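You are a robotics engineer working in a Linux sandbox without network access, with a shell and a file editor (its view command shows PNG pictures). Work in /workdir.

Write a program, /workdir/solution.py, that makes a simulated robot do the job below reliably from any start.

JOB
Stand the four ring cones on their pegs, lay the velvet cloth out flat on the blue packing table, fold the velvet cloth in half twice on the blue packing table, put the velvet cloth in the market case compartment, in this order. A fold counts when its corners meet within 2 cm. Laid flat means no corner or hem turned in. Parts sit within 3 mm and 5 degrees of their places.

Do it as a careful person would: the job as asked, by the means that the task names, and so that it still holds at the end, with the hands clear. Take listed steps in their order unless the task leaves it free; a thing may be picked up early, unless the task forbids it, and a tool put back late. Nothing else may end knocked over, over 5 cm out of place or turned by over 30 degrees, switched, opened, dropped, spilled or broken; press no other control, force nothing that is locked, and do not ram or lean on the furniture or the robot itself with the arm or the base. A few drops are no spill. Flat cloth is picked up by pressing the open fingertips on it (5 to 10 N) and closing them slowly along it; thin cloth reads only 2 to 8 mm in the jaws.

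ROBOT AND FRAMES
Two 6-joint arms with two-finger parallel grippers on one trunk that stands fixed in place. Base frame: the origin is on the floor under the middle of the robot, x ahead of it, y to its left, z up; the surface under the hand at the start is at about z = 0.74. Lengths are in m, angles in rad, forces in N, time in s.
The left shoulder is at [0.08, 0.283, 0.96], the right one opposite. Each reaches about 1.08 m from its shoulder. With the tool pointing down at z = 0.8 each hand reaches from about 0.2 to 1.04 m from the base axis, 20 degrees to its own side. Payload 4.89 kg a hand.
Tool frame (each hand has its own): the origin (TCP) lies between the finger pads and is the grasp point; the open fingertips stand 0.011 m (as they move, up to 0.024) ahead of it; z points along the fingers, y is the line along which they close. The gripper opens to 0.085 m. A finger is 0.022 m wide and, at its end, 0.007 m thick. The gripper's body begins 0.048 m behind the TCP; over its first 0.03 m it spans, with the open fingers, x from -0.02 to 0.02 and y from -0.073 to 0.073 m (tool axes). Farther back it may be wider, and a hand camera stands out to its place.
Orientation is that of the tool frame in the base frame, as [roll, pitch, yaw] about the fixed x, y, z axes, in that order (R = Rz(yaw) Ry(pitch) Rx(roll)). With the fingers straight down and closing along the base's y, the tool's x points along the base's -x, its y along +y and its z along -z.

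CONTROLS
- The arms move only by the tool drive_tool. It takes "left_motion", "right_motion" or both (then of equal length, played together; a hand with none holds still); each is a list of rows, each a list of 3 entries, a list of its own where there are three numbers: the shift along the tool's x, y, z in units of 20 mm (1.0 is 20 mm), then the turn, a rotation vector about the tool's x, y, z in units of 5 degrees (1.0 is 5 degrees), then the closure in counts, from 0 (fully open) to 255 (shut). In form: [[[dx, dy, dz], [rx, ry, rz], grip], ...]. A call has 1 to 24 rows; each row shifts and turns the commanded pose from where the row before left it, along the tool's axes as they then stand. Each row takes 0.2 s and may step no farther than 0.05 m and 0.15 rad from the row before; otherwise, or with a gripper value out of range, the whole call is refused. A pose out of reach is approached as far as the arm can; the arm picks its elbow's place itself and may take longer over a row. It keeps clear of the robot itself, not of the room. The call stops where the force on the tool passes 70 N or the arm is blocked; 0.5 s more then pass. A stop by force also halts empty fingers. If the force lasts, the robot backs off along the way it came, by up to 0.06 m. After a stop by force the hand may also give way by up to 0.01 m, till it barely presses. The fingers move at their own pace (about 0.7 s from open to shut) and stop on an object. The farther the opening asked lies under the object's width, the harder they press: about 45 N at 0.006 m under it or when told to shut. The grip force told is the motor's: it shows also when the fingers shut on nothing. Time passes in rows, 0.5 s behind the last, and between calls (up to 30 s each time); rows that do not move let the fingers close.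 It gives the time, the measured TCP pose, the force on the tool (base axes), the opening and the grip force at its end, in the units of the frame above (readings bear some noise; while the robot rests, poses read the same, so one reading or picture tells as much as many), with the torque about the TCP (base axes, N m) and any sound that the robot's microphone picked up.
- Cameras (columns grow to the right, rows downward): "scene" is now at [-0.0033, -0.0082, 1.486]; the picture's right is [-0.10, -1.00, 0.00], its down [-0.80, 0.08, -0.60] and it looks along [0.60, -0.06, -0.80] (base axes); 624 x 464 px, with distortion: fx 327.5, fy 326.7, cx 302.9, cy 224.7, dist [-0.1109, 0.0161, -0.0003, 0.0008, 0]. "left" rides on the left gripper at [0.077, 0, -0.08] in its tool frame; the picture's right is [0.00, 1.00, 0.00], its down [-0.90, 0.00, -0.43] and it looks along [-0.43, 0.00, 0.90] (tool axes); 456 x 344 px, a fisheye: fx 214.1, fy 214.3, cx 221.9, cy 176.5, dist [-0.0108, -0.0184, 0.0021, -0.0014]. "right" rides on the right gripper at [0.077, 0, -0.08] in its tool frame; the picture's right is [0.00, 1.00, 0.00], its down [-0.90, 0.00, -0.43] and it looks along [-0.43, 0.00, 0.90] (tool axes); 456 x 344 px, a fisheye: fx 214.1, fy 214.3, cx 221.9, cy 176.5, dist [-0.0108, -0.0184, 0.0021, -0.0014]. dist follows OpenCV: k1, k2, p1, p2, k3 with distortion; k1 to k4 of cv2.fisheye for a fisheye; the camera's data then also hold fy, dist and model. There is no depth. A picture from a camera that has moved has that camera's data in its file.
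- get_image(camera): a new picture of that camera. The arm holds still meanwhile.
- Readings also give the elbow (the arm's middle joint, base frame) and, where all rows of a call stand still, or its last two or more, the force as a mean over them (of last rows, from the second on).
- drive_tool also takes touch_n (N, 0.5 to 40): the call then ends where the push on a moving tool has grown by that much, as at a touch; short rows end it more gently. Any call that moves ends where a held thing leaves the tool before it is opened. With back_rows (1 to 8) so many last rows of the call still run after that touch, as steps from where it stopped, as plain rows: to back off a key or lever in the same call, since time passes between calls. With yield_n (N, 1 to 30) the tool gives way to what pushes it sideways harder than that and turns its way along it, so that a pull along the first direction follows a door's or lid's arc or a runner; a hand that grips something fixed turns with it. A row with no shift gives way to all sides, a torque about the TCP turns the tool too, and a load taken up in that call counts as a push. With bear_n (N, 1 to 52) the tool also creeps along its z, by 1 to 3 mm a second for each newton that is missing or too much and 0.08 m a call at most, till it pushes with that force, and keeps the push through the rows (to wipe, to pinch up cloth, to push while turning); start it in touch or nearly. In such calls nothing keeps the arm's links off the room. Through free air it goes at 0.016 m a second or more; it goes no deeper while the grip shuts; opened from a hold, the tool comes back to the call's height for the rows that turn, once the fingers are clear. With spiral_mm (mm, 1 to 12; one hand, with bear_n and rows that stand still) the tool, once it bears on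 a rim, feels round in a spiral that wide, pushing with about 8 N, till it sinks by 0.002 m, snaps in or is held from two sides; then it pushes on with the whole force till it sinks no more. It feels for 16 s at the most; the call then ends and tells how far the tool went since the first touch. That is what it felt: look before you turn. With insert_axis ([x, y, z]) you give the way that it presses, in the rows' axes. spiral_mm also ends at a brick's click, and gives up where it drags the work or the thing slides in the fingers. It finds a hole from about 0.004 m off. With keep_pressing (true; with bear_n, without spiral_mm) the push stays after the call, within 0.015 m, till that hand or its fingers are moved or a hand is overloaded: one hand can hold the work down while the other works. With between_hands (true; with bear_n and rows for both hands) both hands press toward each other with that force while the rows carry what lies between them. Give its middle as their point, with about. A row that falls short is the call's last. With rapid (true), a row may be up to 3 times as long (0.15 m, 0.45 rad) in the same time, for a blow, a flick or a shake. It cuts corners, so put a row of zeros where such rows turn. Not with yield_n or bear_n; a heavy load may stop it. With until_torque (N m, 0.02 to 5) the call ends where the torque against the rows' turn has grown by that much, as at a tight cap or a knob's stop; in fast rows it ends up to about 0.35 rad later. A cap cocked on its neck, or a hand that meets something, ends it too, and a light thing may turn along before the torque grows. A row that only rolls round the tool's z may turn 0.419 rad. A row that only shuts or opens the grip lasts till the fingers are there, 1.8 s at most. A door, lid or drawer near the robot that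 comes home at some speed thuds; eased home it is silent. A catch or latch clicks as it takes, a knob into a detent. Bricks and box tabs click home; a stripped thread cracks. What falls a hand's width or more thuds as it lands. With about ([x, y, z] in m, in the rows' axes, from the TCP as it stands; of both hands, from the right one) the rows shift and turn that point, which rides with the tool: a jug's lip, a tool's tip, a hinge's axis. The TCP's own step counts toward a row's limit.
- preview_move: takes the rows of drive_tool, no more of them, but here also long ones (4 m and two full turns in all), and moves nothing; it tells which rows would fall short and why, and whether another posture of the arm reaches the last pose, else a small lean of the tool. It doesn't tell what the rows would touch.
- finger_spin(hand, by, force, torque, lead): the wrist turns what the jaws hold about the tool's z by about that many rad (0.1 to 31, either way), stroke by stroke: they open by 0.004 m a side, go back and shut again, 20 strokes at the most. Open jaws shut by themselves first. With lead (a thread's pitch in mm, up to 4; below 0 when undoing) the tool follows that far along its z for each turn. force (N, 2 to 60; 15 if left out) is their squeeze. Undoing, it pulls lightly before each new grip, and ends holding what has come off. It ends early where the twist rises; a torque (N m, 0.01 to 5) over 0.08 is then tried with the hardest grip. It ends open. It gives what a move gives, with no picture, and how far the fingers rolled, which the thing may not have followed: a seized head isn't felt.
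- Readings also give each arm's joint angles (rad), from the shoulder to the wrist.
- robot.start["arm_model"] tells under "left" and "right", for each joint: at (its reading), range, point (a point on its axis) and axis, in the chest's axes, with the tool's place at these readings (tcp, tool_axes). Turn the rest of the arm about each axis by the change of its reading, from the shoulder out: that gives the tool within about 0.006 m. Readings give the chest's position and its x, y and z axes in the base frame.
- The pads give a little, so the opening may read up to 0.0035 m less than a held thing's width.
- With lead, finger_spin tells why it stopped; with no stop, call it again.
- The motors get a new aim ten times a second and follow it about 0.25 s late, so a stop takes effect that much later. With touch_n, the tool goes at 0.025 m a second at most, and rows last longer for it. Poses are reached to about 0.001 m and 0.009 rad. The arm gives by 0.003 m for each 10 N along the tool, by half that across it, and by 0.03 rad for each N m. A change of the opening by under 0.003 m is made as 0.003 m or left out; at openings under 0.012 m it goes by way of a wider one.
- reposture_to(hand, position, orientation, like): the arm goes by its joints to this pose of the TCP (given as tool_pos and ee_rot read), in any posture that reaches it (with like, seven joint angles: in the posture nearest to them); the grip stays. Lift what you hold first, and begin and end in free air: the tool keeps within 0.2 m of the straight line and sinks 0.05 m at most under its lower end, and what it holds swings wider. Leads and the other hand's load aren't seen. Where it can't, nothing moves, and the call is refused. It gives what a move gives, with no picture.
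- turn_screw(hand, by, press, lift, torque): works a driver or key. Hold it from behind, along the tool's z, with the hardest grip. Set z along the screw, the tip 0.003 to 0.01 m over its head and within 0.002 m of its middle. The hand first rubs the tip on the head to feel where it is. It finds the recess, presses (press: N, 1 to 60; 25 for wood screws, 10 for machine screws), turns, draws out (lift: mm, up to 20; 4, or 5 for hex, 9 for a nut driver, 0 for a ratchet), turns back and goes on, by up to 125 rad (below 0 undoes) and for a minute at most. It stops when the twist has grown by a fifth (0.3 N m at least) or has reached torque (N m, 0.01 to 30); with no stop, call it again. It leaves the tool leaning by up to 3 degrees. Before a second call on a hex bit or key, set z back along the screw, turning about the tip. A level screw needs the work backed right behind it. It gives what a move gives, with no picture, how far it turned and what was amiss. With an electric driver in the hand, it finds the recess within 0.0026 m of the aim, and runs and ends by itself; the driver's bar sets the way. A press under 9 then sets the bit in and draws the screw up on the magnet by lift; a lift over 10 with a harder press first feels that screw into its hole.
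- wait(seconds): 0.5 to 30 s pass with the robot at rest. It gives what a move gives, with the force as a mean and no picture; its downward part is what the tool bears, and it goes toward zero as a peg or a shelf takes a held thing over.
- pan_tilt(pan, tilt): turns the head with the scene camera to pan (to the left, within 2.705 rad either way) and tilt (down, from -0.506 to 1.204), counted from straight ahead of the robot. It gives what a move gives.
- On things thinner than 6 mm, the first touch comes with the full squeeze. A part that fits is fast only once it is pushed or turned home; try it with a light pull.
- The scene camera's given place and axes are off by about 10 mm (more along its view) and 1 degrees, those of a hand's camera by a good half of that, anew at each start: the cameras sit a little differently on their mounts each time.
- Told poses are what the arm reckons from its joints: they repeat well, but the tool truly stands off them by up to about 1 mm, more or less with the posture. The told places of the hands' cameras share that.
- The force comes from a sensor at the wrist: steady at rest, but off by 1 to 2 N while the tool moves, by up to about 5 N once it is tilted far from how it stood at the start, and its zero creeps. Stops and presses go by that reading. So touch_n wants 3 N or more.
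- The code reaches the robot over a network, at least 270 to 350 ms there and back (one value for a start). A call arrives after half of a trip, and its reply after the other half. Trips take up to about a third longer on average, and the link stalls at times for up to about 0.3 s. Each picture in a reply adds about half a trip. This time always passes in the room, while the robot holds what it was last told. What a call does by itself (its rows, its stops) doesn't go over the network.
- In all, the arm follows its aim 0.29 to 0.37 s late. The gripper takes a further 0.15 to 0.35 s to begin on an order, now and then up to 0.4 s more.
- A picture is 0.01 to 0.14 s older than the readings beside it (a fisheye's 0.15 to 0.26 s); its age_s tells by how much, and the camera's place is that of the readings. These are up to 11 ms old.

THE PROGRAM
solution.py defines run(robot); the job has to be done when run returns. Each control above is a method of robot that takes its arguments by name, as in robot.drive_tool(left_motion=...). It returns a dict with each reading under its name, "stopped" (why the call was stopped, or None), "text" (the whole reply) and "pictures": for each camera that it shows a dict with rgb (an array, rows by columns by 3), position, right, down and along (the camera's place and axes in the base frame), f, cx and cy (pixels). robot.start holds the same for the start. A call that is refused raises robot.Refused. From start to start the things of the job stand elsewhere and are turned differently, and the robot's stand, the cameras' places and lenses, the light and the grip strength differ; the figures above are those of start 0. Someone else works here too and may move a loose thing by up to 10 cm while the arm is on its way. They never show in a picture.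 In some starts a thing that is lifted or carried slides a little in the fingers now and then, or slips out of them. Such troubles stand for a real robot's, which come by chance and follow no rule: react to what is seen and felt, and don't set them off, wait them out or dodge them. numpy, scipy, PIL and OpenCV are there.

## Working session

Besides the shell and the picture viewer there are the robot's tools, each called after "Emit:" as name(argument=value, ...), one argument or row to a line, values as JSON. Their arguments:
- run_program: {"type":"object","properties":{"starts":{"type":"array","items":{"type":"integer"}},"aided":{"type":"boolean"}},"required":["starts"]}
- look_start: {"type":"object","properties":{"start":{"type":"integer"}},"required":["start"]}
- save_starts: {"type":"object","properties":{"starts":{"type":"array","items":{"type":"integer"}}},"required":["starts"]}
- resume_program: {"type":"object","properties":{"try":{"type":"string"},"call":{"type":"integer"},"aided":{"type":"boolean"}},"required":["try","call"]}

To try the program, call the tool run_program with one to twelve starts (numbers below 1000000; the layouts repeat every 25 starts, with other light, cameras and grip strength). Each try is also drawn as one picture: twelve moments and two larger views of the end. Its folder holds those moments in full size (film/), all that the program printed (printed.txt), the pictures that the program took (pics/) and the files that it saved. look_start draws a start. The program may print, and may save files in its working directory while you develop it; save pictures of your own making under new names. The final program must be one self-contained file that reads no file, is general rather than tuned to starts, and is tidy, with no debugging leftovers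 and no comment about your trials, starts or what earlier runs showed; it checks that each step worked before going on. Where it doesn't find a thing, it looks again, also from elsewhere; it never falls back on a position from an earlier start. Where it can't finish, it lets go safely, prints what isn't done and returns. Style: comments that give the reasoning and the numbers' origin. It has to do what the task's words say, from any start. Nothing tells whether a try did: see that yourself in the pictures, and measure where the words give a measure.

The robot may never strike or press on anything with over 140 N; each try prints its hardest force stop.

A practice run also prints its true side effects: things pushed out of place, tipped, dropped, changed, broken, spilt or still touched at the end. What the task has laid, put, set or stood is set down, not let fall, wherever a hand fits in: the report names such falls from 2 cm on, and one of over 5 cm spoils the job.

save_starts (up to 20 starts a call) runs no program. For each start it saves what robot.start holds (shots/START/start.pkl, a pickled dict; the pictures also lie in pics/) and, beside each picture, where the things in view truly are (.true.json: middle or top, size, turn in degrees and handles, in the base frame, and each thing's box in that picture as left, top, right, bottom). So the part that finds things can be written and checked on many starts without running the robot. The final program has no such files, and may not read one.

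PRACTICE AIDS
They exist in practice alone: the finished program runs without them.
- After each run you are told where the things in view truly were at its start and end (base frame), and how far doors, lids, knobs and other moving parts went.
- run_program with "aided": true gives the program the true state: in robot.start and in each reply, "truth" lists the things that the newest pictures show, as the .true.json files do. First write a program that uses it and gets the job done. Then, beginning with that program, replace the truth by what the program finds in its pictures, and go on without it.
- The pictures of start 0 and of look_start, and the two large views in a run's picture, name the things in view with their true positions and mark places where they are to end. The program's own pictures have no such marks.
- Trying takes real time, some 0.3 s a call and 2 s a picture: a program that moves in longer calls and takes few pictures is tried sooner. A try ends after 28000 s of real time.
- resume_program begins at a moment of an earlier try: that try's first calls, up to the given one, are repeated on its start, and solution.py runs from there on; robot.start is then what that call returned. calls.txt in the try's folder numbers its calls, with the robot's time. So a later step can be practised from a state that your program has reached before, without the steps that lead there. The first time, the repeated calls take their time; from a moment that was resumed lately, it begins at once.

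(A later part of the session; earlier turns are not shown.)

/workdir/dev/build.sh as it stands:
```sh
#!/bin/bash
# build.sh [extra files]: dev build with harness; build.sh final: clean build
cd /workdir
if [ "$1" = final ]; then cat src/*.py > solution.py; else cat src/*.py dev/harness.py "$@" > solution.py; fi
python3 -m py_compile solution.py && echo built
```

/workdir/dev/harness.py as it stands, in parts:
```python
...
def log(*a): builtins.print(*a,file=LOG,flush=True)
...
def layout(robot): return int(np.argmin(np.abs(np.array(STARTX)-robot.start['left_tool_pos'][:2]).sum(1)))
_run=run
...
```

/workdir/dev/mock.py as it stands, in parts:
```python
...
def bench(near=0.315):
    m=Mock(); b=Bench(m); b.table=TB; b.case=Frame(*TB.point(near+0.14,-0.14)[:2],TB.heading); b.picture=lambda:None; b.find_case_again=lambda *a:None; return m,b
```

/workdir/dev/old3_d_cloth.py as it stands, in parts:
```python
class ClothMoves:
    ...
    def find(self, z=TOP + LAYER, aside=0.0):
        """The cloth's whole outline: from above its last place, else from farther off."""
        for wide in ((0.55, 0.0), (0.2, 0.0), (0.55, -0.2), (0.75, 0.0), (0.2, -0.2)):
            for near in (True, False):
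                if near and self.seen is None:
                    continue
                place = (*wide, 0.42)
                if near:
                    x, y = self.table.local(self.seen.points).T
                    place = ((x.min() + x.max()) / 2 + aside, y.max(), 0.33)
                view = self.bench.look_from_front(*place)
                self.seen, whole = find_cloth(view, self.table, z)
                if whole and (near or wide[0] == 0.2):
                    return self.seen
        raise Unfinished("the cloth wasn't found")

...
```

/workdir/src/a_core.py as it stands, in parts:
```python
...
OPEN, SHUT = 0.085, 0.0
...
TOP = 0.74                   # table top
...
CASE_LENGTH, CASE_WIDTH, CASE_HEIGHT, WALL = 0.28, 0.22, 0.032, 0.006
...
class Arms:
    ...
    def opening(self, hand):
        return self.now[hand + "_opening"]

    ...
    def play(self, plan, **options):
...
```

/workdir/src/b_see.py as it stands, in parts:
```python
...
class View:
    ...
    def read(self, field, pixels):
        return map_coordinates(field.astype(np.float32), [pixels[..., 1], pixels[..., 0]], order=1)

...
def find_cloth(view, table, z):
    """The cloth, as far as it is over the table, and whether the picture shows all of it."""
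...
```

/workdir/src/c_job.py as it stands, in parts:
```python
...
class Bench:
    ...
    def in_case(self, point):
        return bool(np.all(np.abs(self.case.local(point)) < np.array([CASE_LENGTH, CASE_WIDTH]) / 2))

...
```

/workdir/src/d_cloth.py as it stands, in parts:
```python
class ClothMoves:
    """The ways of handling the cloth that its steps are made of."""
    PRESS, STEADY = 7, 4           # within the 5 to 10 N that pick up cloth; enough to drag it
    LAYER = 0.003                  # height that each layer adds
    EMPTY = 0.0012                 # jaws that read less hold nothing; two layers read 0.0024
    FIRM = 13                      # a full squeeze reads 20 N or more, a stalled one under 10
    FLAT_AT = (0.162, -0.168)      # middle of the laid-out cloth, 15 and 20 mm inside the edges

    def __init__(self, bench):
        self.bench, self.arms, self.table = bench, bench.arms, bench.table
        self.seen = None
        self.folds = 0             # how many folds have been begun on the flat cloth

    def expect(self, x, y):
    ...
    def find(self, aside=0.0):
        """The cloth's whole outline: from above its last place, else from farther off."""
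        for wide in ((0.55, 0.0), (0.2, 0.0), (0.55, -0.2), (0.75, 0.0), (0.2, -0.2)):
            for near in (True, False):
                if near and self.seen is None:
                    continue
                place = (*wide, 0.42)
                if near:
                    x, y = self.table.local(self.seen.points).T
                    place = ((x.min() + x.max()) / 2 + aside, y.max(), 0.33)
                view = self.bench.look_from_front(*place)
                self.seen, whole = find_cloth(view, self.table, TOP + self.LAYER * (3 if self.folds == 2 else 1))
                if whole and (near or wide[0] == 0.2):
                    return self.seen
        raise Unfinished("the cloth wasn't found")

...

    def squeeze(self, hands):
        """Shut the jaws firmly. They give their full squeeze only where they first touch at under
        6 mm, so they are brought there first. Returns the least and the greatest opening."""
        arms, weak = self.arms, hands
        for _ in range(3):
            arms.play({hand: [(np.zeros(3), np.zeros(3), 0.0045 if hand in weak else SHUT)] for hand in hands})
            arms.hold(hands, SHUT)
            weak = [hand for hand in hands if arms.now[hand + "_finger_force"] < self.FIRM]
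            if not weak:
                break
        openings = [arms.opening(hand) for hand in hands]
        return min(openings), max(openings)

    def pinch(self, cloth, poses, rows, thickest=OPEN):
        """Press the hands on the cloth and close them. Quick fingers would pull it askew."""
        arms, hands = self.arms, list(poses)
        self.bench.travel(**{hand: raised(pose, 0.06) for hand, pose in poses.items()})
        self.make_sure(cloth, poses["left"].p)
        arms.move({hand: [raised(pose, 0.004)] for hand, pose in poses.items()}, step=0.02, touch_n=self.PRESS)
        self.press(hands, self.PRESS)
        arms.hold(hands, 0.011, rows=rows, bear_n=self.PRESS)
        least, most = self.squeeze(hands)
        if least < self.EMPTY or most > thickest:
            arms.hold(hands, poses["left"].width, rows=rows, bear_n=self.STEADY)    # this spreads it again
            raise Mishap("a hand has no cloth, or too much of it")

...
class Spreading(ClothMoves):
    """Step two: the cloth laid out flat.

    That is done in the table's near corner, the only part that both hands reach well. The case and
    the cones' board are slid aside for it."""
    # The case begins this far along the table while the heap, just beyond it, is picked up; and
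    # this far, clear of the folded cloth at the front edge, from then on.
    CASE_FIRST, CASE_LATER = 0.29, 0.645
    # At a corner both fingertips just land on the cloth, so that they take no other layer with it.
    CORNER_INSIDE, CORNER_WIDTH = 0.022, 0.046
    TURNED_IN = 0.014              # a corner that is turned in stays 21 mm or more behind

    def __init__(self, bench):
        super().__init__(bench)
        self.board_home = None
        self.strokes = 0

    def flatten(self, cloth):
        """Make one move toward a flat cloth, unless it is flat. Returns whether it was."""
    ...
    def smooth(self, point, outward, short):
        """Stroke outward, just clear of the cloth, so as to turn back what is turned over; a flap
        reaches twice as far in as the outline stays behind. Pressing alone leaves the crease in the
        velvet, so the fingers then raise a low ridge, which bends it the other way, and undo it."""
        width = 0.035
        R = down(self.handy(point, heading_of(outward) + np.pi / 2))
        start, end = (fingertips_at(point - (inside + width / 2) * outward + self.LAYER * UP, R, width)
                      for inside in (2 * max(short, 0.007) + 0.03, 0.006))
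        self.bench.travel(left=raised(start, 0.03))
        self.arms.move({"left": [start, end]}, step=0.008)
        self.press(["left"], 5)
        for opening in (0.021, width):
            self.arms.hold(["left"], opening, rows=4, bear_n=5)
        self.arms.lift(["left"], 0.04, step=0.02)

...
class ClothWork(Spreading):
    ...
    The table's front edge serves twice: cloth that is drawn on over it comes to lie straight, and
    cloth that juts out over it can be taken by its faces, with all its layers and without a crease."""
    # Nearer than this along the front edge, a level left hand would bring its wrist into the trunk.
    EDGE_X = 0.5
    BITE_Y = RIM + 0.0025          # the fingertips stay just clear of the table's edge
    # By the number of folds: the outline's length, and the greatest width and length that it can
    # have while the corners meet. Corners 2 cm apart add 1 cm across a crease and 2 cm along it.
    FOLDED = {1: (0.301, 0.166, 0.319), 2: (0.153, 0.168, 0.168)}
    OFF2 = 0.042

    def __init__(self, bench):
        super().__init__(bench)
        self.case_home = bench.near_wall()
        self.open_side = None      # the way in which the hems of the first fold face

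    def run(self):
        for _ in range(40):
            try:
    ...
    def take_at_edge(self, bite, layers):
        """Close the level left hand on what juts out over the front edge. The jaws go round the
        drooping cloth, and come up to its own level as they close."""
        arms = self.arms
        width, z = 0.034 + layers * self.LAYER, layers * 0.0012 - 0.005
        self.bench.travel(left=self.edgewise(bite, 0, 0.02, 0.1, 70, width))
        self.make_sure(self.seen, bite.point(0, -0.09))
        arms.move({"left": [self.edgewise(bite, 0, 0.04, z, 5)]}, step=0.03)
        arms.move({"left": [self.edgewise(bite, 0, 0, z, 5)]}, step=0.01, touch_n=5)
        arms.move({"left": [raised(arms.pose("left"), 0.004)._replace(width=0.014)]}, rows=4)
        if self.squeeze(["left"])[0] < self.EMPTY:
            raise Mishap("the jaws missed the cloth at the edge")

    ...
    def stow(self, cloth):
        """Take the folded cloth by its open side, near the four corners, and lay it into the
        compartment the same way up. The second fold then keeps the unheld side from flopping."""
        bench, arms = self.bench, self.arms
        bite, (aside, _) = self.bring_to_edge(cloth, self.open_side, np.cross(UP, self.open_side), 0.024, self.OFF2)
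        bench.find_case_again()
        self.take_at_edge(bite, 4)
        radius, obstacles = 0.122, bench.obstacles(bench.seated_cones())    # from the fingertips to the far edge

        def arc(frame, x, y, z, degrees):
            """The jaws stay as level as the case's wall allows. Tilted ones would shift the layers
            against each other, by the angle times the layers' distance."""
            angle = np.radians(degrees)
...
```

```bash
cd /workdir; cat src/cc_cones.py
```

```text
# `pose` is where the open hand goes; `held` is the same with the cone midway between the jaws.
Grip = namedtuple("Grip", "pose held across")


def worth(room):
    """More than 12 mm of room is of no use; less than the pictures' 3 mm of error is a risk."""
    return 0.3 * min(room, 0.012) + 3 * min(room - 0.003, 0.0)


def drawn_back(pose, by):
    return pose._replace(p=pose.p - by * pose.R[:, 2])


class ConeWork:
    """Step one: the four cones onto the pegs."""
    # Where on a cone the pads may begin, and its width there; then the gaps between the open jaws
    # and the cone. The last number of each is its cost, in the units of worth().
    ZONES = ((0.012, 0.030, 0.0), (0.0355, 0.024, 0.004), (0.050, 0.0166, 0.006))
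    GAPS = ((0.008, 0.008, 0.0), (0.004, 0.004, 0.002), (0.001, 0.008, 0.005), (0.008, 0.001, 0.005))
    APPROACH = 0.08          # from this far back the fingertips are above all cones
    SLIDE = 0.022            # a cone may slide 20 mm down in the jaws before their opening tells

    def __init__(self, bench):
        self.bench, self.arms = bench, bench.arms
        self.failed = []     # the poses of grips that came to nothing

    def run(self):
        for attempt in range(24):
            try:
                filled, empty, loose = self.survey()
                if not empty:
                    return
                # Clear the case first; then the cone at the bay's end leaves the others out of its way.
                cone = max(loose, key=lambda cone: (self.bench.in_case(cone.foot), cone.foot @ self.bench.case.x))
                others = filled + [other for other in loose if other is not cone]
                if cone.axis[2] < 1 or any(np.linalg.norm(pose.p - cone.foot) < 0.08 for pose in self.failed):
                    cone = self.look_closely(cone, others, attempt)
                if cone.axis[2] < 1:
                    self.stand_up(cone, others)
                else:
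                    self.put_on_peg(cone, empty[0], others)
            except Mishap as mishap:
                print("cones, trying again:", mishap)
                self.bench.free_hands()
        raise Unfinished("not all cones are on their pegs")

    def survey(self):
        """The cones that sit on pegs, the empty pegs, and the cones found elsewhere."""
        bench = self.bench
        views = [bench.find_case_again()]
        x = bench.table.local(bench.case.origin)[0]
        finder = ConeFinder(views, bench.table)
        pegs = peg_places(bench.case)
        seated = [finder.seated(peg) for peg in pegs]
        filled = [Cone(peg, UP) for peg, taken in zip(pegs, seated) if taken]
        empty = [peg for peg, taken in zip(pegs, seated) if not taken]
        if not empty:
            return filled, empty, []
        for places in ([(x, -0.3)], [(x - 0.25, -0.1), (x - 0.25, -0.3)], [(x + 0.3, -0.05), (x + 0.25, -0.25)],
                       [(x + 0.1, -0.1), (x - 0.1, -0.1)]):
            views += [bench.look_from_front(*place, 0.3) for place in places]
            finder = ConeFinder(views[-2:], bench.table)
            for cone in filled:
                finder.claim(cone)
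            loose = finder.loose(len(empty))
            if loose:
                return filled, empty, loose
        raise Mishap("a cone wasn't found")

    def look_closely(self, cone, others, attempt):
        """A cone's attitude from two near views, other ones each time; one alone can't tell its height."""
        middle = cone.foot + 0.02 * cone.axis
        x, y = self.bench.table.local(middle)
        dx, dy, _ = 0.05 * level(0.6 * np.sin(2 * attempt))
        finder = ConeFinder([self.bench.look_from_front(x + side * dx, y + side * dy + 0.02, 0.22) for side in (1, -1)],
                            self.bench.table)
        for other in others:
            finder.claim(other)
        near = finder.fit(middle, np.radians(10), cone)
        if finder.support(near)[0] < 0.45:
            raise Mishap("a cone is no longer where it was")
        return near

    def attitudes(self, cone):
        """The hand's attitudes that close across the cone and lean by 42 degrees at most, with their
        costs. A fallen cone can be stood up at once if the hand comes from its tip's side, within 60
        degrees, with the camera on that side too."""
        upright = cone.axis[2] == 1
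        side = unit(cone_circles(cone)[0, 0] - cone.foot)
        for roll, swing in itertools.product(range(0, 360, 10), range(-40, 41, 4) if upright else range(-174, 180, 12)):
            y = turn(cone.axis * np.radians(roll)) @ side
            z = turn(y * np.radians(swing)) @ -cone.axis
            R = np.column_stack([np.cross(y, z), y, z])
            lean = np.arccos(min(1.0, -z[2]))
            cost = 0.001 * (1 + R[:, 0] @ self.bench.case.y) + (0.03 if upright else 0.003) * lean
            if lean < np.radians(42):
                yield cost + 0.007 * (not self.can_raise(cone, R)), R

    @staticmethod
    def can_raise(cone, R):
        return -R[:, 2] @ cone.axis > (0.49 if R[:, 0] @ cone.axis > 0 else 0.75)

    def best_grip(self, cone, others):
        obstacles = self.bench.obstacles(others)
        floor = max(TOP, cone_circles(cone)[..., 2].min())
        options = [(cost + zone[2] + gaps[2], R, zone, gaps) for cost, R in self.attitudes(cone)
                   for zone in self.ZONES for gaps in self.GAPS]
        best, best_score = None, -np.inf
        for cost, R, (begin, across, _), (one, other, _) in sorted(options, key=lambda option: option[0]):
            if worth(1.0) - cost < best_score:
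                break
            # The fingertips pass the cone's axis by 12 mm, as far as the floor lets them.
            along = begin + 0.012 * abs(R[:, 2] @ cone.axis) + FINGER_HALF_WIDTH * abs(R[:, 0] @ cone.axis)
            tips, width = cone.foot + along * cone.axis + 0.012 * R[:, 2], across + one + other
            lowest = tips[2] - FINGER_HALF_WIDTH * abs(R[2, 0]) - (width / 2 + 0.007) * abs(R[2, 1])
            short = max(0.0, floor + 0.002 - lowest) / -R[2, 2]
            held = drawn_back(Pose(tips, R, width), TIP_SHUT + short)
            pose = held._replace(p=held.p + (one - other) / 2 * R[:, 1])
            if short > 0.009 or not reaches("left", raised(pose, 0.11)) or not reaches("left", pose):
                continue
            alike = sum(np.linalg.norm(pose.p - old.p) < 0.012 and abs(R[:, 1] @ old.R[:, 1]) > 0.9 for old in self.failed)
            room = min(clearance(drawn_back(pose, back), obstacles) for back in (0.0, 0.02, 0.045))
            score = worth(room) - cost - 0.5 * short - 0.012 * alike
            if score > best_score:
                best, best_score = Grip(pose, held, across), score
        if best is None:
            raise Unfinished("a cone is out of reach")
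        return best

    def best_place(self, cone, grip, middles, rise, others):
        """The hand's pose that brings the middle of the cone's thick part to one of `middles`, with
        its axis at the angle `rise` above the level."""
        obstacles = self.bench.obstacles(others)
        across = grip.held.R[:, 1]
        held = np.column_stack([cone.axis, across, np.cross(cone.axis, across)])
        options = []
        for middle, heading, side in itertools.product(middles, np.radians(np.arange(0, 360, 10)), (1, -1)):
            axis, y = np.cos(rise) * level(heading) + np.sin(rise) * UP, side * level(heading + np.pi / 2)
            Q = np.column_stack([axis, y, np.cross(axis, y)]) @ held.T
            pose = Pose(middle + Q @ (grip.held.p - cone.foot - 0.02 * cone.axis), Q @ grip.held.R, grip.across + 0.012)
            if pose.R[2, 2] < -0.4 and all(reaches("left", raised(pose, up)) for up in (0.0, 0.12)):
                turned = np.linalg.norm(attitude("left", pose) - attitude("left", grip.held))
                # Leaning across the arm's plane keeps the wrist's joints off the table.
                options.append((worth(clearance(pose, obstacles)) - 0.01 * pose.R[2, 2] - 0.0003 * turned
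                                - 0.003 * abs(pose.R[:, 2] @ level(azimuth("left", pose)))
                                - 0.002 * axis @ self.bench.case.x, pose))
        if not options:
            self.failed.append(grip.pose)
            raise Mishap("the cone can't be set down from this grip")
        return max(options, key=lambda option: option[0])[1]

    def take(self, grip):
        """Come down on a cone by feel, close, and make sure that it is in the jaws."""
        arms = self.arms
        arms.move({"left": [drawn_back(grip.pose, self.APPROACH - 0.01)]})
        touched = arms.move({"left": [grip.pose]}, step=0.01, touch_n=6)
        if np.linalg.norm(arms.pose("left").p - grip.pose.p) < 0.006:
            arms.move({"left": [drawn_back(arms.pose("left"), 0.002 if touched else 0.0)._replace(width=grip.across)]})
            arms.hold(["left"], SHUT)
            if abs(arms.opening("left") - grip.across) < (0.004 if grip.across > 0.025 else 0.008):
                return
            arms.hold(["left"], grip.pose.width)
        self.failed.append(grip.pose)
        arms.move({"left": [drawn_back(grip.pose, self.APPROACH)]}, step=0.02)
        raise Mishap("the jaws didn't get round a cone")

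    def put_down(self, place):
        """Lower by feel from above `place`, and let go slowly."""
        self.arms.move({"left": [raised(place, -0.008)._replace(width=None)]}, step=0.005, touch_n=3)
        self.arms.hold(["left"], place.width, rows=4)
        self.arms.move({"left": [drawn_back(self.arms.pose("left"), self.APPROACH)]}, step=0.02)

    @staticmethod
    def crowded(route, others, near):
        points = np.vstack([np.linspace(a, b, 30) for a, b in zip(route, route[1:])])
        return any(np.linalg.norm((points - other.foot)[:, :2], axis=1).min() < near for other in others)

    def put_on_peg(self, cone, peg, others):
        bench, arms = self.bench, self.arms
        grip = self.best_grip(cone, others)
        seat = self.best_place(cone, grip, [peg + 0.02 * UP], np.pi / 2, others)
        bench.travel(left=drawn_back(grip.pose, self.APPROACH))
        finder = ConeFinder([bench.picture()], bench.table)
        near = finder.upright(cone.foot)
        if np.linalg.norm(near.foot - cone.foot) > 0.01 or finder.support(near)[0] < 0.5:
            self.failed.append(grip.pose)
            raise Mishap("a cone is no longer where it was")
        grip = Grip(*(pose._replace(p=pose.p + near.foot - cone.foot) for pose in grip[:2]), grip.across)
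        self.take(grip)

        # Low over the case's walls, so that a cone that slips has only a short fall, and into the
        # bay from the compartment, clear of the cones that are there.
        before = seat._replace(p=seat.p - 0.065 * bench.case.x)
        over = BOARD_HEIGHT + CONE_HEIGHT if self.crowded([grip.pose.p, before.p, seat.p], others, 0.046) else CASE_HEIGHT

        def carry(*poses):
            slid = 0.014 * (arms.opening("left") < grip.across - 0.004)
            z = TOP + over + self.SLIDE + slid + grip.held.p[2] - cone.foot[2]
            arms.move({"left": [Pose(at_height(pose.p, z), pose.R) for pose in poses]}, step=0.03)
            return slid

        carry(grip.pose)
        carry(grip.pose, before)
        if bench.case_is_in_place():
            slid = carry(before, seat)
            if self.seat(seat, PEG_HEIGHT + self.SLIDE + slid):
                arms.hold(["left"], seat.width)
                arms.move({"left": [drawn_back(arms.pose("left"), self.APPROACH)]}, step=0.03)
                return
            carry(seat)
        carry(before, grip.pose)
        self.put_down(grip.pose)
        raise Mishap("a cone didn't find its peg")

    def seat(self, seat, above):
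        """Lower by feel, push gently so that the peg's point guides the cone, and only then feel
        round. A cone can only have slid down in the jaws, so at full depth it is on its peg."""
        arms = self.arms
        upward = seat.R.T @ UP

        def is_down():
            return arms.pose("left").p[2] < seat.p[2] + 0.006

        # The jaws centre the cone along their own line; across it the pictures' error remains.
        for aside in (0.0, 0.003, -0.003):
            goal = Pose(seat.p + aside * unit(at_height(seat.R[:, 0], 0)), seat.R)
            arms.move({"left": [Pose(at_height(p, seat.p[2] + above), seat.R) for p in (arms.pose("left").p, goal.p)]})
            arms.move({"left": [raised(goal, -0.003)]}, step=0.005, touch_n=4)
            if not is_down():
                arms.hold(["left"], rows=12, bear_n=6, insert_axis=(-upward).tolist())
            if is_down():
                return True
            felt = arms.hold(["left"], rows=3, bear_n=8, spiral_mm=4, insert_axis=(-upward).tolist())
            if is_down() or "sank" in (felt or ""):
                return True
        return False

    def stand_up(self, cone, others):
        """Bring a fallen cone into the empty compartment, whose walls keep it from rolling away.
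        Stand it up there if the grip allows; else lay it down, to be taken anew."""
        bench, arms = self.bench, self.arms
        grip = self.best_grip(cone, others)
        # The last 8 degrees are left to the cone, which rights itself from 30.
        rise, height = (np.radians(82), 0.022) if self.can_raise(cone, grip.pose.R) else (0.0, CONE_RADIUS)
        spots = [bench.case.point(COMPARTMENT_X + x, y, TOP + WALL + height) for x in (-0.02, 0.02) for y in (0, -0.04, 0.04)]
        spots = [spot for spot in spots if not self.crowded([spot, spot], others, 0.06)] or spots
        place = self.best_place(cone, grip, spots, rise, others)
        bench.travel(left=drawn_back(grip.pose, self.APPROACH))
        self.take(grip)
        over = BOARD_HEIGHT + CONE_HEIGHT if self.crowded([grip.pose.p, place.p], others, 0.09) else CASE_HEIGHT
        z = TOP + over + 0.07           # the cone's far end swings this far below the hand at most
        arms.move({"left": [Pose(at_height(pose.p, z), pose.R) for pose in (grip.pose, place)]
                   + [raised(place, self.SLIDE)._replace(width=None)]}, step=0.03)
        self.put_down(place)
```

```bash
cd /workdir; sed -n 1,300p src/b_see.py
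```

```text
# ---------------------------------------------------------------- seeing
class View:
    """One picture of the left hand's fisheye, with the camera's place and the colours in it.

    Colours are taken relative to the table's blue in the same picture, which cancels exposure and
    colour cast. `red` and `blue` are then log(R/G) and log(B/G); they read 0 and 0 on the table,
    0.17 and -0.13 on the board, 0.22 and -0.25 on a cone, 0.49 and -0.52 on the case, and
    0.4 to 1 and -0.1 to 0.3 on the velvet."""

    def __init__(self, picture, hand, mount):
        self.picture, self.hand = picture, hand
        self.place(mount)
        rgb = picture["rgb"].astype(np.float32)
        logs = np.log(cv2.GaussianBlur(rgb, (0, 0), 0.8) + 2)
        lit = cv2.GaussianBlur(rgb, (0, 0), 1.5).mean(2) > 30
        blueness = cv2.GaussianBlur(logs[..., 2] - logs[..., 0], (0, 0), 1.5)
        table = np.median(logs[lit & (blueness > np.percentile(blueness[lit], 92) - 0.15)], axis=0)
        logs -= table
        self.red, self.blue = logs[..., 0] - logs[..., 1], logs[..., 2] - logs[..., 1]
        self.bright = logs[..., 1]
        self.rgb = rgb / np.exp(table)
        self.open = self.unhidden(rgb)

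    def place(self, mount):
        """mount: how far the camera sits off its told place (shift, rotation vector; own axes)."""
        told = np.column_stack([self.picture[axis] for axis in ("right", "down", "along")])
        self.eye = np.array(self.picture["position"]) + told @ mount[:3]
        self.axes = told @ turn(mount[3:])

    def unhidden(self, rgb):
        """The pixels inside the lens's circle that the hand itself doesn't cover."""
        count, parts = cv2.connectedComponents((cv2.GaussianBlur(rgb, (0, 0), 1.5).max(2) < 16).astype(np.uint8))
        corners = parts[[0, 0, -1, -1], [0, -1, 0, -1]]
        hidden = np.isin(parts, corners[corners > 0]).astype(np.uint8)
        for middle, half in hand_boxes(self.hand.width)[:5]:
            outline = self.pixels(self.hand.p + (middle + half * BOX_CORNERS) @ self.hand.R.T)
            cv2.fillConvexPoly(hidden, cv2.convexHull(outline.astype(np.int32)), 1)
        return cv2.dilate(hidden, np.ones((13, 13), np.uint8)) == 0

    def pixels(self, points):
        c, k = self.picture, self.picture["dist"]
        x, y, z = np.moveaxis((points - self.eye) @ self.axes, -1, 0)
        r = np.hypot(x, y) + 1e-12
        t = np.minimum(np.arctan2(r, z), 1.5)       # the lens's polynomial folds back farther out
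        scale = t * (1 + t**2 * (k[0] + t**2 * (k[1] + t**2 * (k[2] + t**2 * k[3])))) / r
        return np.stack([c["f"] * x * scale + c["cx"], c["fy"] * y * scale + c["cy"]], -1)

    def ground(self, pixels, z):
        """Where the rays of these pixels meet the level z."""
        c, k = self.picture, self.picture["dist"]
        a, b = (pixels[..., 0] - c["cx"]) / c["f"], (pixels[..., 1] - c["cy"]) / c["fy"]
        t = r = np.hypot(a, b) + 1e-12
        for _ in range(6):
            t = np.minimum(r / (1 + t**2 * (k[0] + t**2 * (k[1] + t**2 * (k[2] + t**2 * k[3])))), 1.5)
        ray = np.stack([a / r * np.sin(t), b / r * np.sin(t), np.cos(t)], -1) @ self.axes.T
        return self.eye + ray * ((z - self.eye[2]) / np.minimum(ray[..., 2], -1e-3))[..., None]

    def read(self, field, pixels):
        return map_coordinates(field.astype(np.float32), [pixels[..., 1], pixels[..., 0]], order=1)

    def at(self, field, points):
        return self.read(field, self.pixels(points))

    def shows(self, table, margin):
        """The pixels whose rays end on the table, at least `margin` inside its blue field."""
        grid = np.stack(np.meshgrid(*map(np.arange, self.open.shape[::-1])), -1)
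        return self.open & table.covers(self.ground(grid, TOP), margin)

    def is_table(self):
        paler = np.clip(self.bright, 0, 0.3) / 3        # the top's sheen washes its blue out
        return self.open & (np.abs(self.red) < 0.1 + paler) & (np.abs(self.blue) < 0.08 + paler / 2)

    def is_wood(self):
        return self.open & (self.red > 0.33) & (self.blue < -0.33)

    def is_velvet(self):
        return self.open & (self.red + self.blue > 0.22) & (self.red > 0.25)

    def snap(self, field, points, outward, reach):
        """For points near an edge: the pixels where `field` falls most steeply on the way outward,
        and that way's direction in the picture."""
        start = self.pixels(points)
        along = self.pixels(points + np.cross(UP, outward) * 1e-3) - start
        normal = along[:, ::-1] * [1, -1] / np.linalg.norm(along, axis=1)[:, None]
        normal *= np.sign(np.sum(normal * (self.pixels(points + outward * 1e-3) - start), axis=1))[:, None]
        steps = np.arange(-reach - 3, reach + 3.01, 0.25)
        profile = self.read(field, start[:, None] + steps[:, None] * normal[:, None])
        slope = gaussian_filter1d(profile, 3.0, axis=1, order=1)
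        offset = steps[12 + np.argmin(slope[:, 12:-12], axis=1)]
        return start + offset[:, None] * normal, normal


class Frame:
    """A level frame on the table: x along `heading`, y to its left."""

    def __init__(self, x, y, heading):
        self.origin, self.heading = np.array([x, y, 0.0]), heading
        self.x = level(heading)
        self.y = np.cross(UP, self.x)

    def point(self, x, y, z=TOP):
        x, y, z = (np.asarray(value, float)[..., None] for value in (x, y, z))
        return self.origin + x * self.x + y * self.y + z * UP

    def local(self, points):
        return (np.asarray(points)[..., :2] - self.origin[:2]) @ np.array([self.x[:2], self.y[:2]]).T

    def values(self):
        return np.array([self.origin[0], self.origin[1], self.heading])


class Chart:
    """A square grid of points on a level plane, for looking at pictures as from straight above."""

    def __init__(self, frame, xs, ys, cell, z):
        self.frame, self.corner, self.cell, self.z = frame, np.array([xs[0], ys[0]]), cell, z
        self.points = frame.point(*np.meshgrid(np.arange(*xs, cell), np.arange(*ys, cell)), z)

    def place(self, cells):
        xy = self.corner + np.asarray(cells, float) * self.cell
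        return self.frame.point(xy[..., 0], xy[..., 1], self.z)

    def largest(self, mask, trim, bridge=1):
        """Outline (in cells) of the largest patch, without what is thinner than `trim` cells."""
        mask = cv2.morphologyEx(mask.astype(np.uint8), cv2.MORPH_OPEN, np.ones((trim, trim)))
        mask = cv2.morphologyEx(mask, cv2.MORPH_CLOSE, np.ones((bridge, bridge)))
        outlines = cv2.findContours(mask, cv2.RETR_EXTERNAL, cv2.CHAIN_APPROX_NONE)[0]
        return max(outlines, key=cv2.contourArea)[:, 0] if outlines else None

    def rectangle(self, outline):
        """The frame (x along the longer side), length and width of the tightest rectangle."""
        a, b, c, _ = self.place(cv2.boxPoints(cv2.minAreaRect(outline)))
        long, short = sorted([b - a, c - b], key=np.linalg.norm, reverse=True)
        return Frame(*(a + c)[:2] / 2, heading_of(long)), np.linalg.norm(long), np.linalg.norm(short)


class Table(Frame):
    """The origin is the blue field's corner nearest the robot. x runs along the front edge, away
    from the robot; the field lies at x > 0 and -DEPTH < y < 0, with the room's wall behind it."""
    DEPTH, LENGTH = 0.52, 1.3

    def chart(self, cell, z=TOP, margin=0.0, length=LENGTH):
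        return Chart(self, (-margin, length + margin), (-self.DEPTH - margin, margin), cell, z)

    def covers(self, points, margin=0.0):
        x, y = np.moveaxis(self.local(points), -1, 0)
        return (x > margin) & (x < self.LENGTH - margin) & (y < -margin) & (y > margin - self.DEPTH)


def find_table(view):
    """A first idea of the table's frame: the corner of the blue field that is nearest the robot."""
    chart = Chart(Frame(0, 0, 0), (0.0, 1.6), (-0.9, 0.9), 0.004, TOP)
    blue = view.is_table() & (view.red < 0.09)      # a white wall in daylight reads 0.15
    outline = chart.largest(view.at(blue, chart.points) > 0.5, 3, 9)
    if outline is None:
        return None
    points = chart.place(outline)

    def straightness(heading):      # the long edges gather many points in one line
        across = points @ level(heading + np.pi / 2)
        return np.sum(np.bincount(((across - across.min()) / 0.008).astype(int)).astype(float) ** 2)

    heading = max(np.radians(np.arange(-20, 110, 0.5)), key=straightness)
    frame = Frame(0, 0, heading)
    x, y = frame.local(points).T
    if np.ptp(y) < 0.8 * Table.DEPTH:
        return None
    return Table(*frame.point(x[y > y.max() - 0.8 * Table.DEPTH].min(), y.max())[:2], heading)


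def fit_edges(views, samples, field, trusted, start, mount=None):
    """Move a frame (and, if given, the camera's mount) till its edges lie on those in the pictures.
    samples(view) gives edge points and outward directions in that frame; trusted(view, inside,
    outside) tells by the colours on both sides which edges are the ones sought.
    Returns the frame's values, the mount, and the number of edge points that agree within a pixel."""
    values = np.array(start, float) if mount is None else np.r_[start, mount]
    prior = np.array([0.008] * 3 + [0.015] * 3)     # about the mounts' stated scatter

    def settle(values):
        if mount is not None:
            for view in views:
                view.place(values[3:])
        return Frame(*values[:3])

    def misses(values):
        frame = settle(values)
        return np.concatenate([np.sum((view.pixels(frame.point(*local.T)) - found) * normal, axis=1)
                               for view, local, found, normal in edges])

    for reach in (14, 8, 4, 2):
        frame, edges = settle(values), []
        for view in views:
            local, outward = samples(view, frame)
            outward = outward[:, :1] * frame.x + outward[:, 1:] * frame.y
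            found, normal = view.snap(field(view), frame.point(*local.T), outward, reach)
            good = trusted(view, found - 3 * normal, found + 3 * normal)
            edges.append((view, local[good], found[good], normal[good]))
        if sum(len(edge[1]) for edge in edges) < 12:
            return values[:3], mount, 0
        # The slight pull toward `start` holds the frame in a direction that no visible edge fixes.
        values = least_squares(lambda v: np.r_[misses(v), (v[:3] - start) * 60, v[3:] / prior[:len(v) - 3] * 0.3],
                               values, loss="cauchy", f_scale=reach / 5, x_scale=0.01).x
    return values[:3], values[3:], int(np.sum(np.abs(misses(values)) < 1.0))


def warmth(view):
    """Red less blue is linear in the pixels, so a blurred edge stays in its place."""
    return view.rgb[..., 0] - view.rgb[..., 2]


def fit_table(views, table):
    """Fit the front edge and the near end, where the blue field meets its white edging."""
    along, across = np.linspace(0.03, 0.9, 60), np.linspace(0.03, Table.DEPTH - 0.03, 40)
    local = np.array([[x, 0.0, TOP] for x in along] + [[0.0, -y, TOP] for y in across])
    outward = np.array([[0.0, 1.0]] * len(along) + [[-1.0, 0.0]] * len(across))

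    def trusted(view, inside, outside):
        return (view.read(view.is_table(), inside) > 0.9) & (view.read(view.bright, outside) > 0.15)

    values, _, agree = fit_edges(views, lambda view, frame: (local, outward), lambda view: -view.rgb[..., 0],
                                 trusted, table.values())
    return Table(*values) if agree >= 40 else None


def find_case(view, table, heading=None):
    """A first idea of the case's frame, x toward the pegs; `heading` is how it was last seen."""
    chart = table.chart(0.002, TOP + CASE_HEIGHT)
    wood = view.is_wood() & view.shows(table, -RIM)        # the floor is wooden too
    outline = chart.largest(view.at(wood, chart.points) > 0.5, 3, 7)
    if outline is None:
        return None
    frame, length, width = chart.rectangle(outline)
    if abs(length - CASE_LENGTH) > 0.03 or abs(width - CASE_WIDTH) > 0.03:
        return None

    def divider(frame):         # its top is a bright line with shade on both sides
        grid = np.meshgrid(DIVIDER_X + np.arange(-0.024, 0.024, 0.001), np.linspace(-0.08, 0.08, 30))
        profile = view.at(view.bright, frame.point(*grid, TOP + CASE_HEIGHT)).mean(0)
        return np.max(profile[8:-8] - (profile[:-16] + profile[16:]) / 2)

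    both = [frame, Frame(*frame.origin[:2], wrap(frame.heading + np.pi))]
    return max(both, key=divider if heading is None else lambda f: np.cos(f.heading - heading))


def fit_case(views, case, mount=None, agreeing=35):
    """Fit the case's outline against the blue table; returns its frame (or None) and the mount."""
    def samples(view, frame):
        half, eye = np.array([CASE_LENGTH, CASE_WIDTH]) / 2, frame.local(view.eye)
        local, outward = [], []
        for out in np.array([[1.0, 0.0], [0.0, 1.0], [-1.0, 0.0], [0.0, -1.0]]):
            # Seen from outside a wall, the outline is that wall's foot; else it is its top.
            z = TOP if eye @ out > half @ np.abs(out) else TOP + CASE_HEIGHT
            for share in np.linspace(-0.92, 0.92, 30):
                local.append([*(out + share * out[::-1]) * half, z])
                outward.append(out)
        return np.array(local), np.array(outward)

    def trusted(view, inside, outside):
        return (view.read(view.is_wood(), inside) > 0.5) & (view.read(view.open & (view.red < 0.15), outside) > 0.5)

    values, mount, agree = fit_edges(views, samples, warmth, trusted, case.values(), mount)
    return Frame(*values) if agree >= agreeing * len(views) else None, mount


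def peg_places(case):
    """The feet of the four pegs, the one nearest the table's front edge first."""
    return case.point(PEG_X, PEG_PITCH * np.array([1.5, 0.5, -0.5, -1.5]), TOP + WALL)


def find_board(view, table):
    chart = table.chart(0.002, TOP + BOARD_HEIGHT, -0.02)
    grey = view.open & (np.hypot(view.red - 0.17, view.blue + 0.13) < 0.09) & (view.bright < 0.1)
    outline = chart.largest(view.at(grey, chart.points) > 0.5, 9)
    if outline is None:
        return None
    frame, length, width = chart.rectangle(outline)
    if abs(length - BOARD_LENGTH) > 0.03 or abs(width - BOARD_WIDTH) > 0.02:
        return None
    return frame if frame.x @ table.x > 0 else Frame(*frame.origin[:2], wrap(frame.heading + np.pi))


Cone = namedtuple("Cone", "foot axis")


def cone_circles(cone):
    side = unit(np.cross(cone.axis, [1.0, 0.0, 0.0] if abs(cone.axis[2]) > 0.9 else UP))
    angles = np.linspace(0, 2 * np.pi, 20, endpoint=False)[:, None]
    ring = np.cos(angles) * side + np.sin(angles) * np.cross(cone.axis, side)
    return cone.foot + CONE_PROFILE[:, :1, None] * cone.axis + CONE_PROFILE[:, 1:, None] * ring


class ConeFinder:
    """Fits the cones' outline, in any attitude, to the ivory patches of one or more pictures."""
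    ZOOM = 3        # outlines are drawn this much finer than the pixels

    def __init__(self, views, table):
        self.views, self.table, self.votes = views, table, []
        for view in views:
```

```bash
cd /workdir; python3 - <<'E'
p='src/d_cloth.py'; s=open(p).read()
def rep(a,b):
    global s
    assert s.count(a)==1,(a,s.count(a)); s=s.replace(a,b)
rep('FIRM = 13                      # a full squeeze reads 20 N or more, a stalled one under 10','FIRM = 10                      # a full squeeze reads 20 N or more, a stalled one 2 to 9')
rep('''    def squeeze(self, hands):
        """Shut the jaws firmly. They give their full squeeze only where they first touch at under
        6 mm, so they are brought there first. Returns the least and the greatest opening."""
        arms, weak = self.arms, hands
        for _ in range(3):
            arms.play({hand: [(np.zeros(3), np.zeros(3), 0.0045 if hand in weak else SHUT)] for hand in hands})
''','''    def squeeze(self, hands, layers):
        """Shut the jaws firmly. They give their full squeeze only where they first touch at under
        6 mm, so they are brought there first. Returns the least and the greatest opening."""
        arms, weak, ready = self.arms, hands, min(0.0057, 0.0023 * layers)
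        for _ in range(3):
            arms.play({hand: [(np.zeros(3), np.zeros(3), ready if hand in weak else SHUT)] for hand in hands})
''')
rep('least, most = self.squeeze(hands)','least, most = self.squeeze(hands, 2)')
rep('self.squeeze(["left"])[0]','self.squeeze(["left"], layers)[0]')
rep('    OFF2 = 0.042\n','')
rep('0.024, self.OFF2)','0.024, 0.042)')
rep('''                self.seen, whole = find_cloth(view, self.table, TOP + self.LAYER * (3 if self.folds == 2 else 1))
''','''                self.seen, whole = find_cloth(view, self.table, z)
''')
rep('''        for wide in ((0.55, 0.0), (0.2, 0.0), (0.55, -0.2), (0.75, 0.0), (0.2, -0.2)):
''','''        z = TOP + self.LAYER * (3 if self.folds == 2 else 1)
        if self.seen is not None and self.bench.in_case(self.seen.middle):
            z += WALL
        for wide in ((0.55, 0.0), (0.2, 0.0), (0.55, -0.2), (0.75, 0.0), (0.2, -0.2)):
''')
rep('for inside in (2 * max(short, 0.007) + 0.03, 0.006))','for inside in (2 * max(short, 0.007) + 0.03, self.STROKE_END))')
rep('''    TURNED_IN = 0.014 ''','''    STROKE_END = 0.006
    TURNED_IN = 0.014 ''')
open(p,'w').write(s)
E
cat > dev/x11.py <<'E'
def dev_run(robot):
    Spreading.STROKE_END=(0.006,0.009)[layout(robot)%2]; log('## variant',Spreading.STROKE_END)
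    _run(robot)
E
dev/build.sh dev/x11.py; cat dev/r.sh
```

```text
built
#!/bin/bash
grep '^##' /workdir/runs/$1*/log.txt | sed 's/^## //; s/, /,/g; s/,\[[-0-9.,]*\]\] pic/] pic/; s/ own / /; s/call //' | cut -c1-${2:-170}
```

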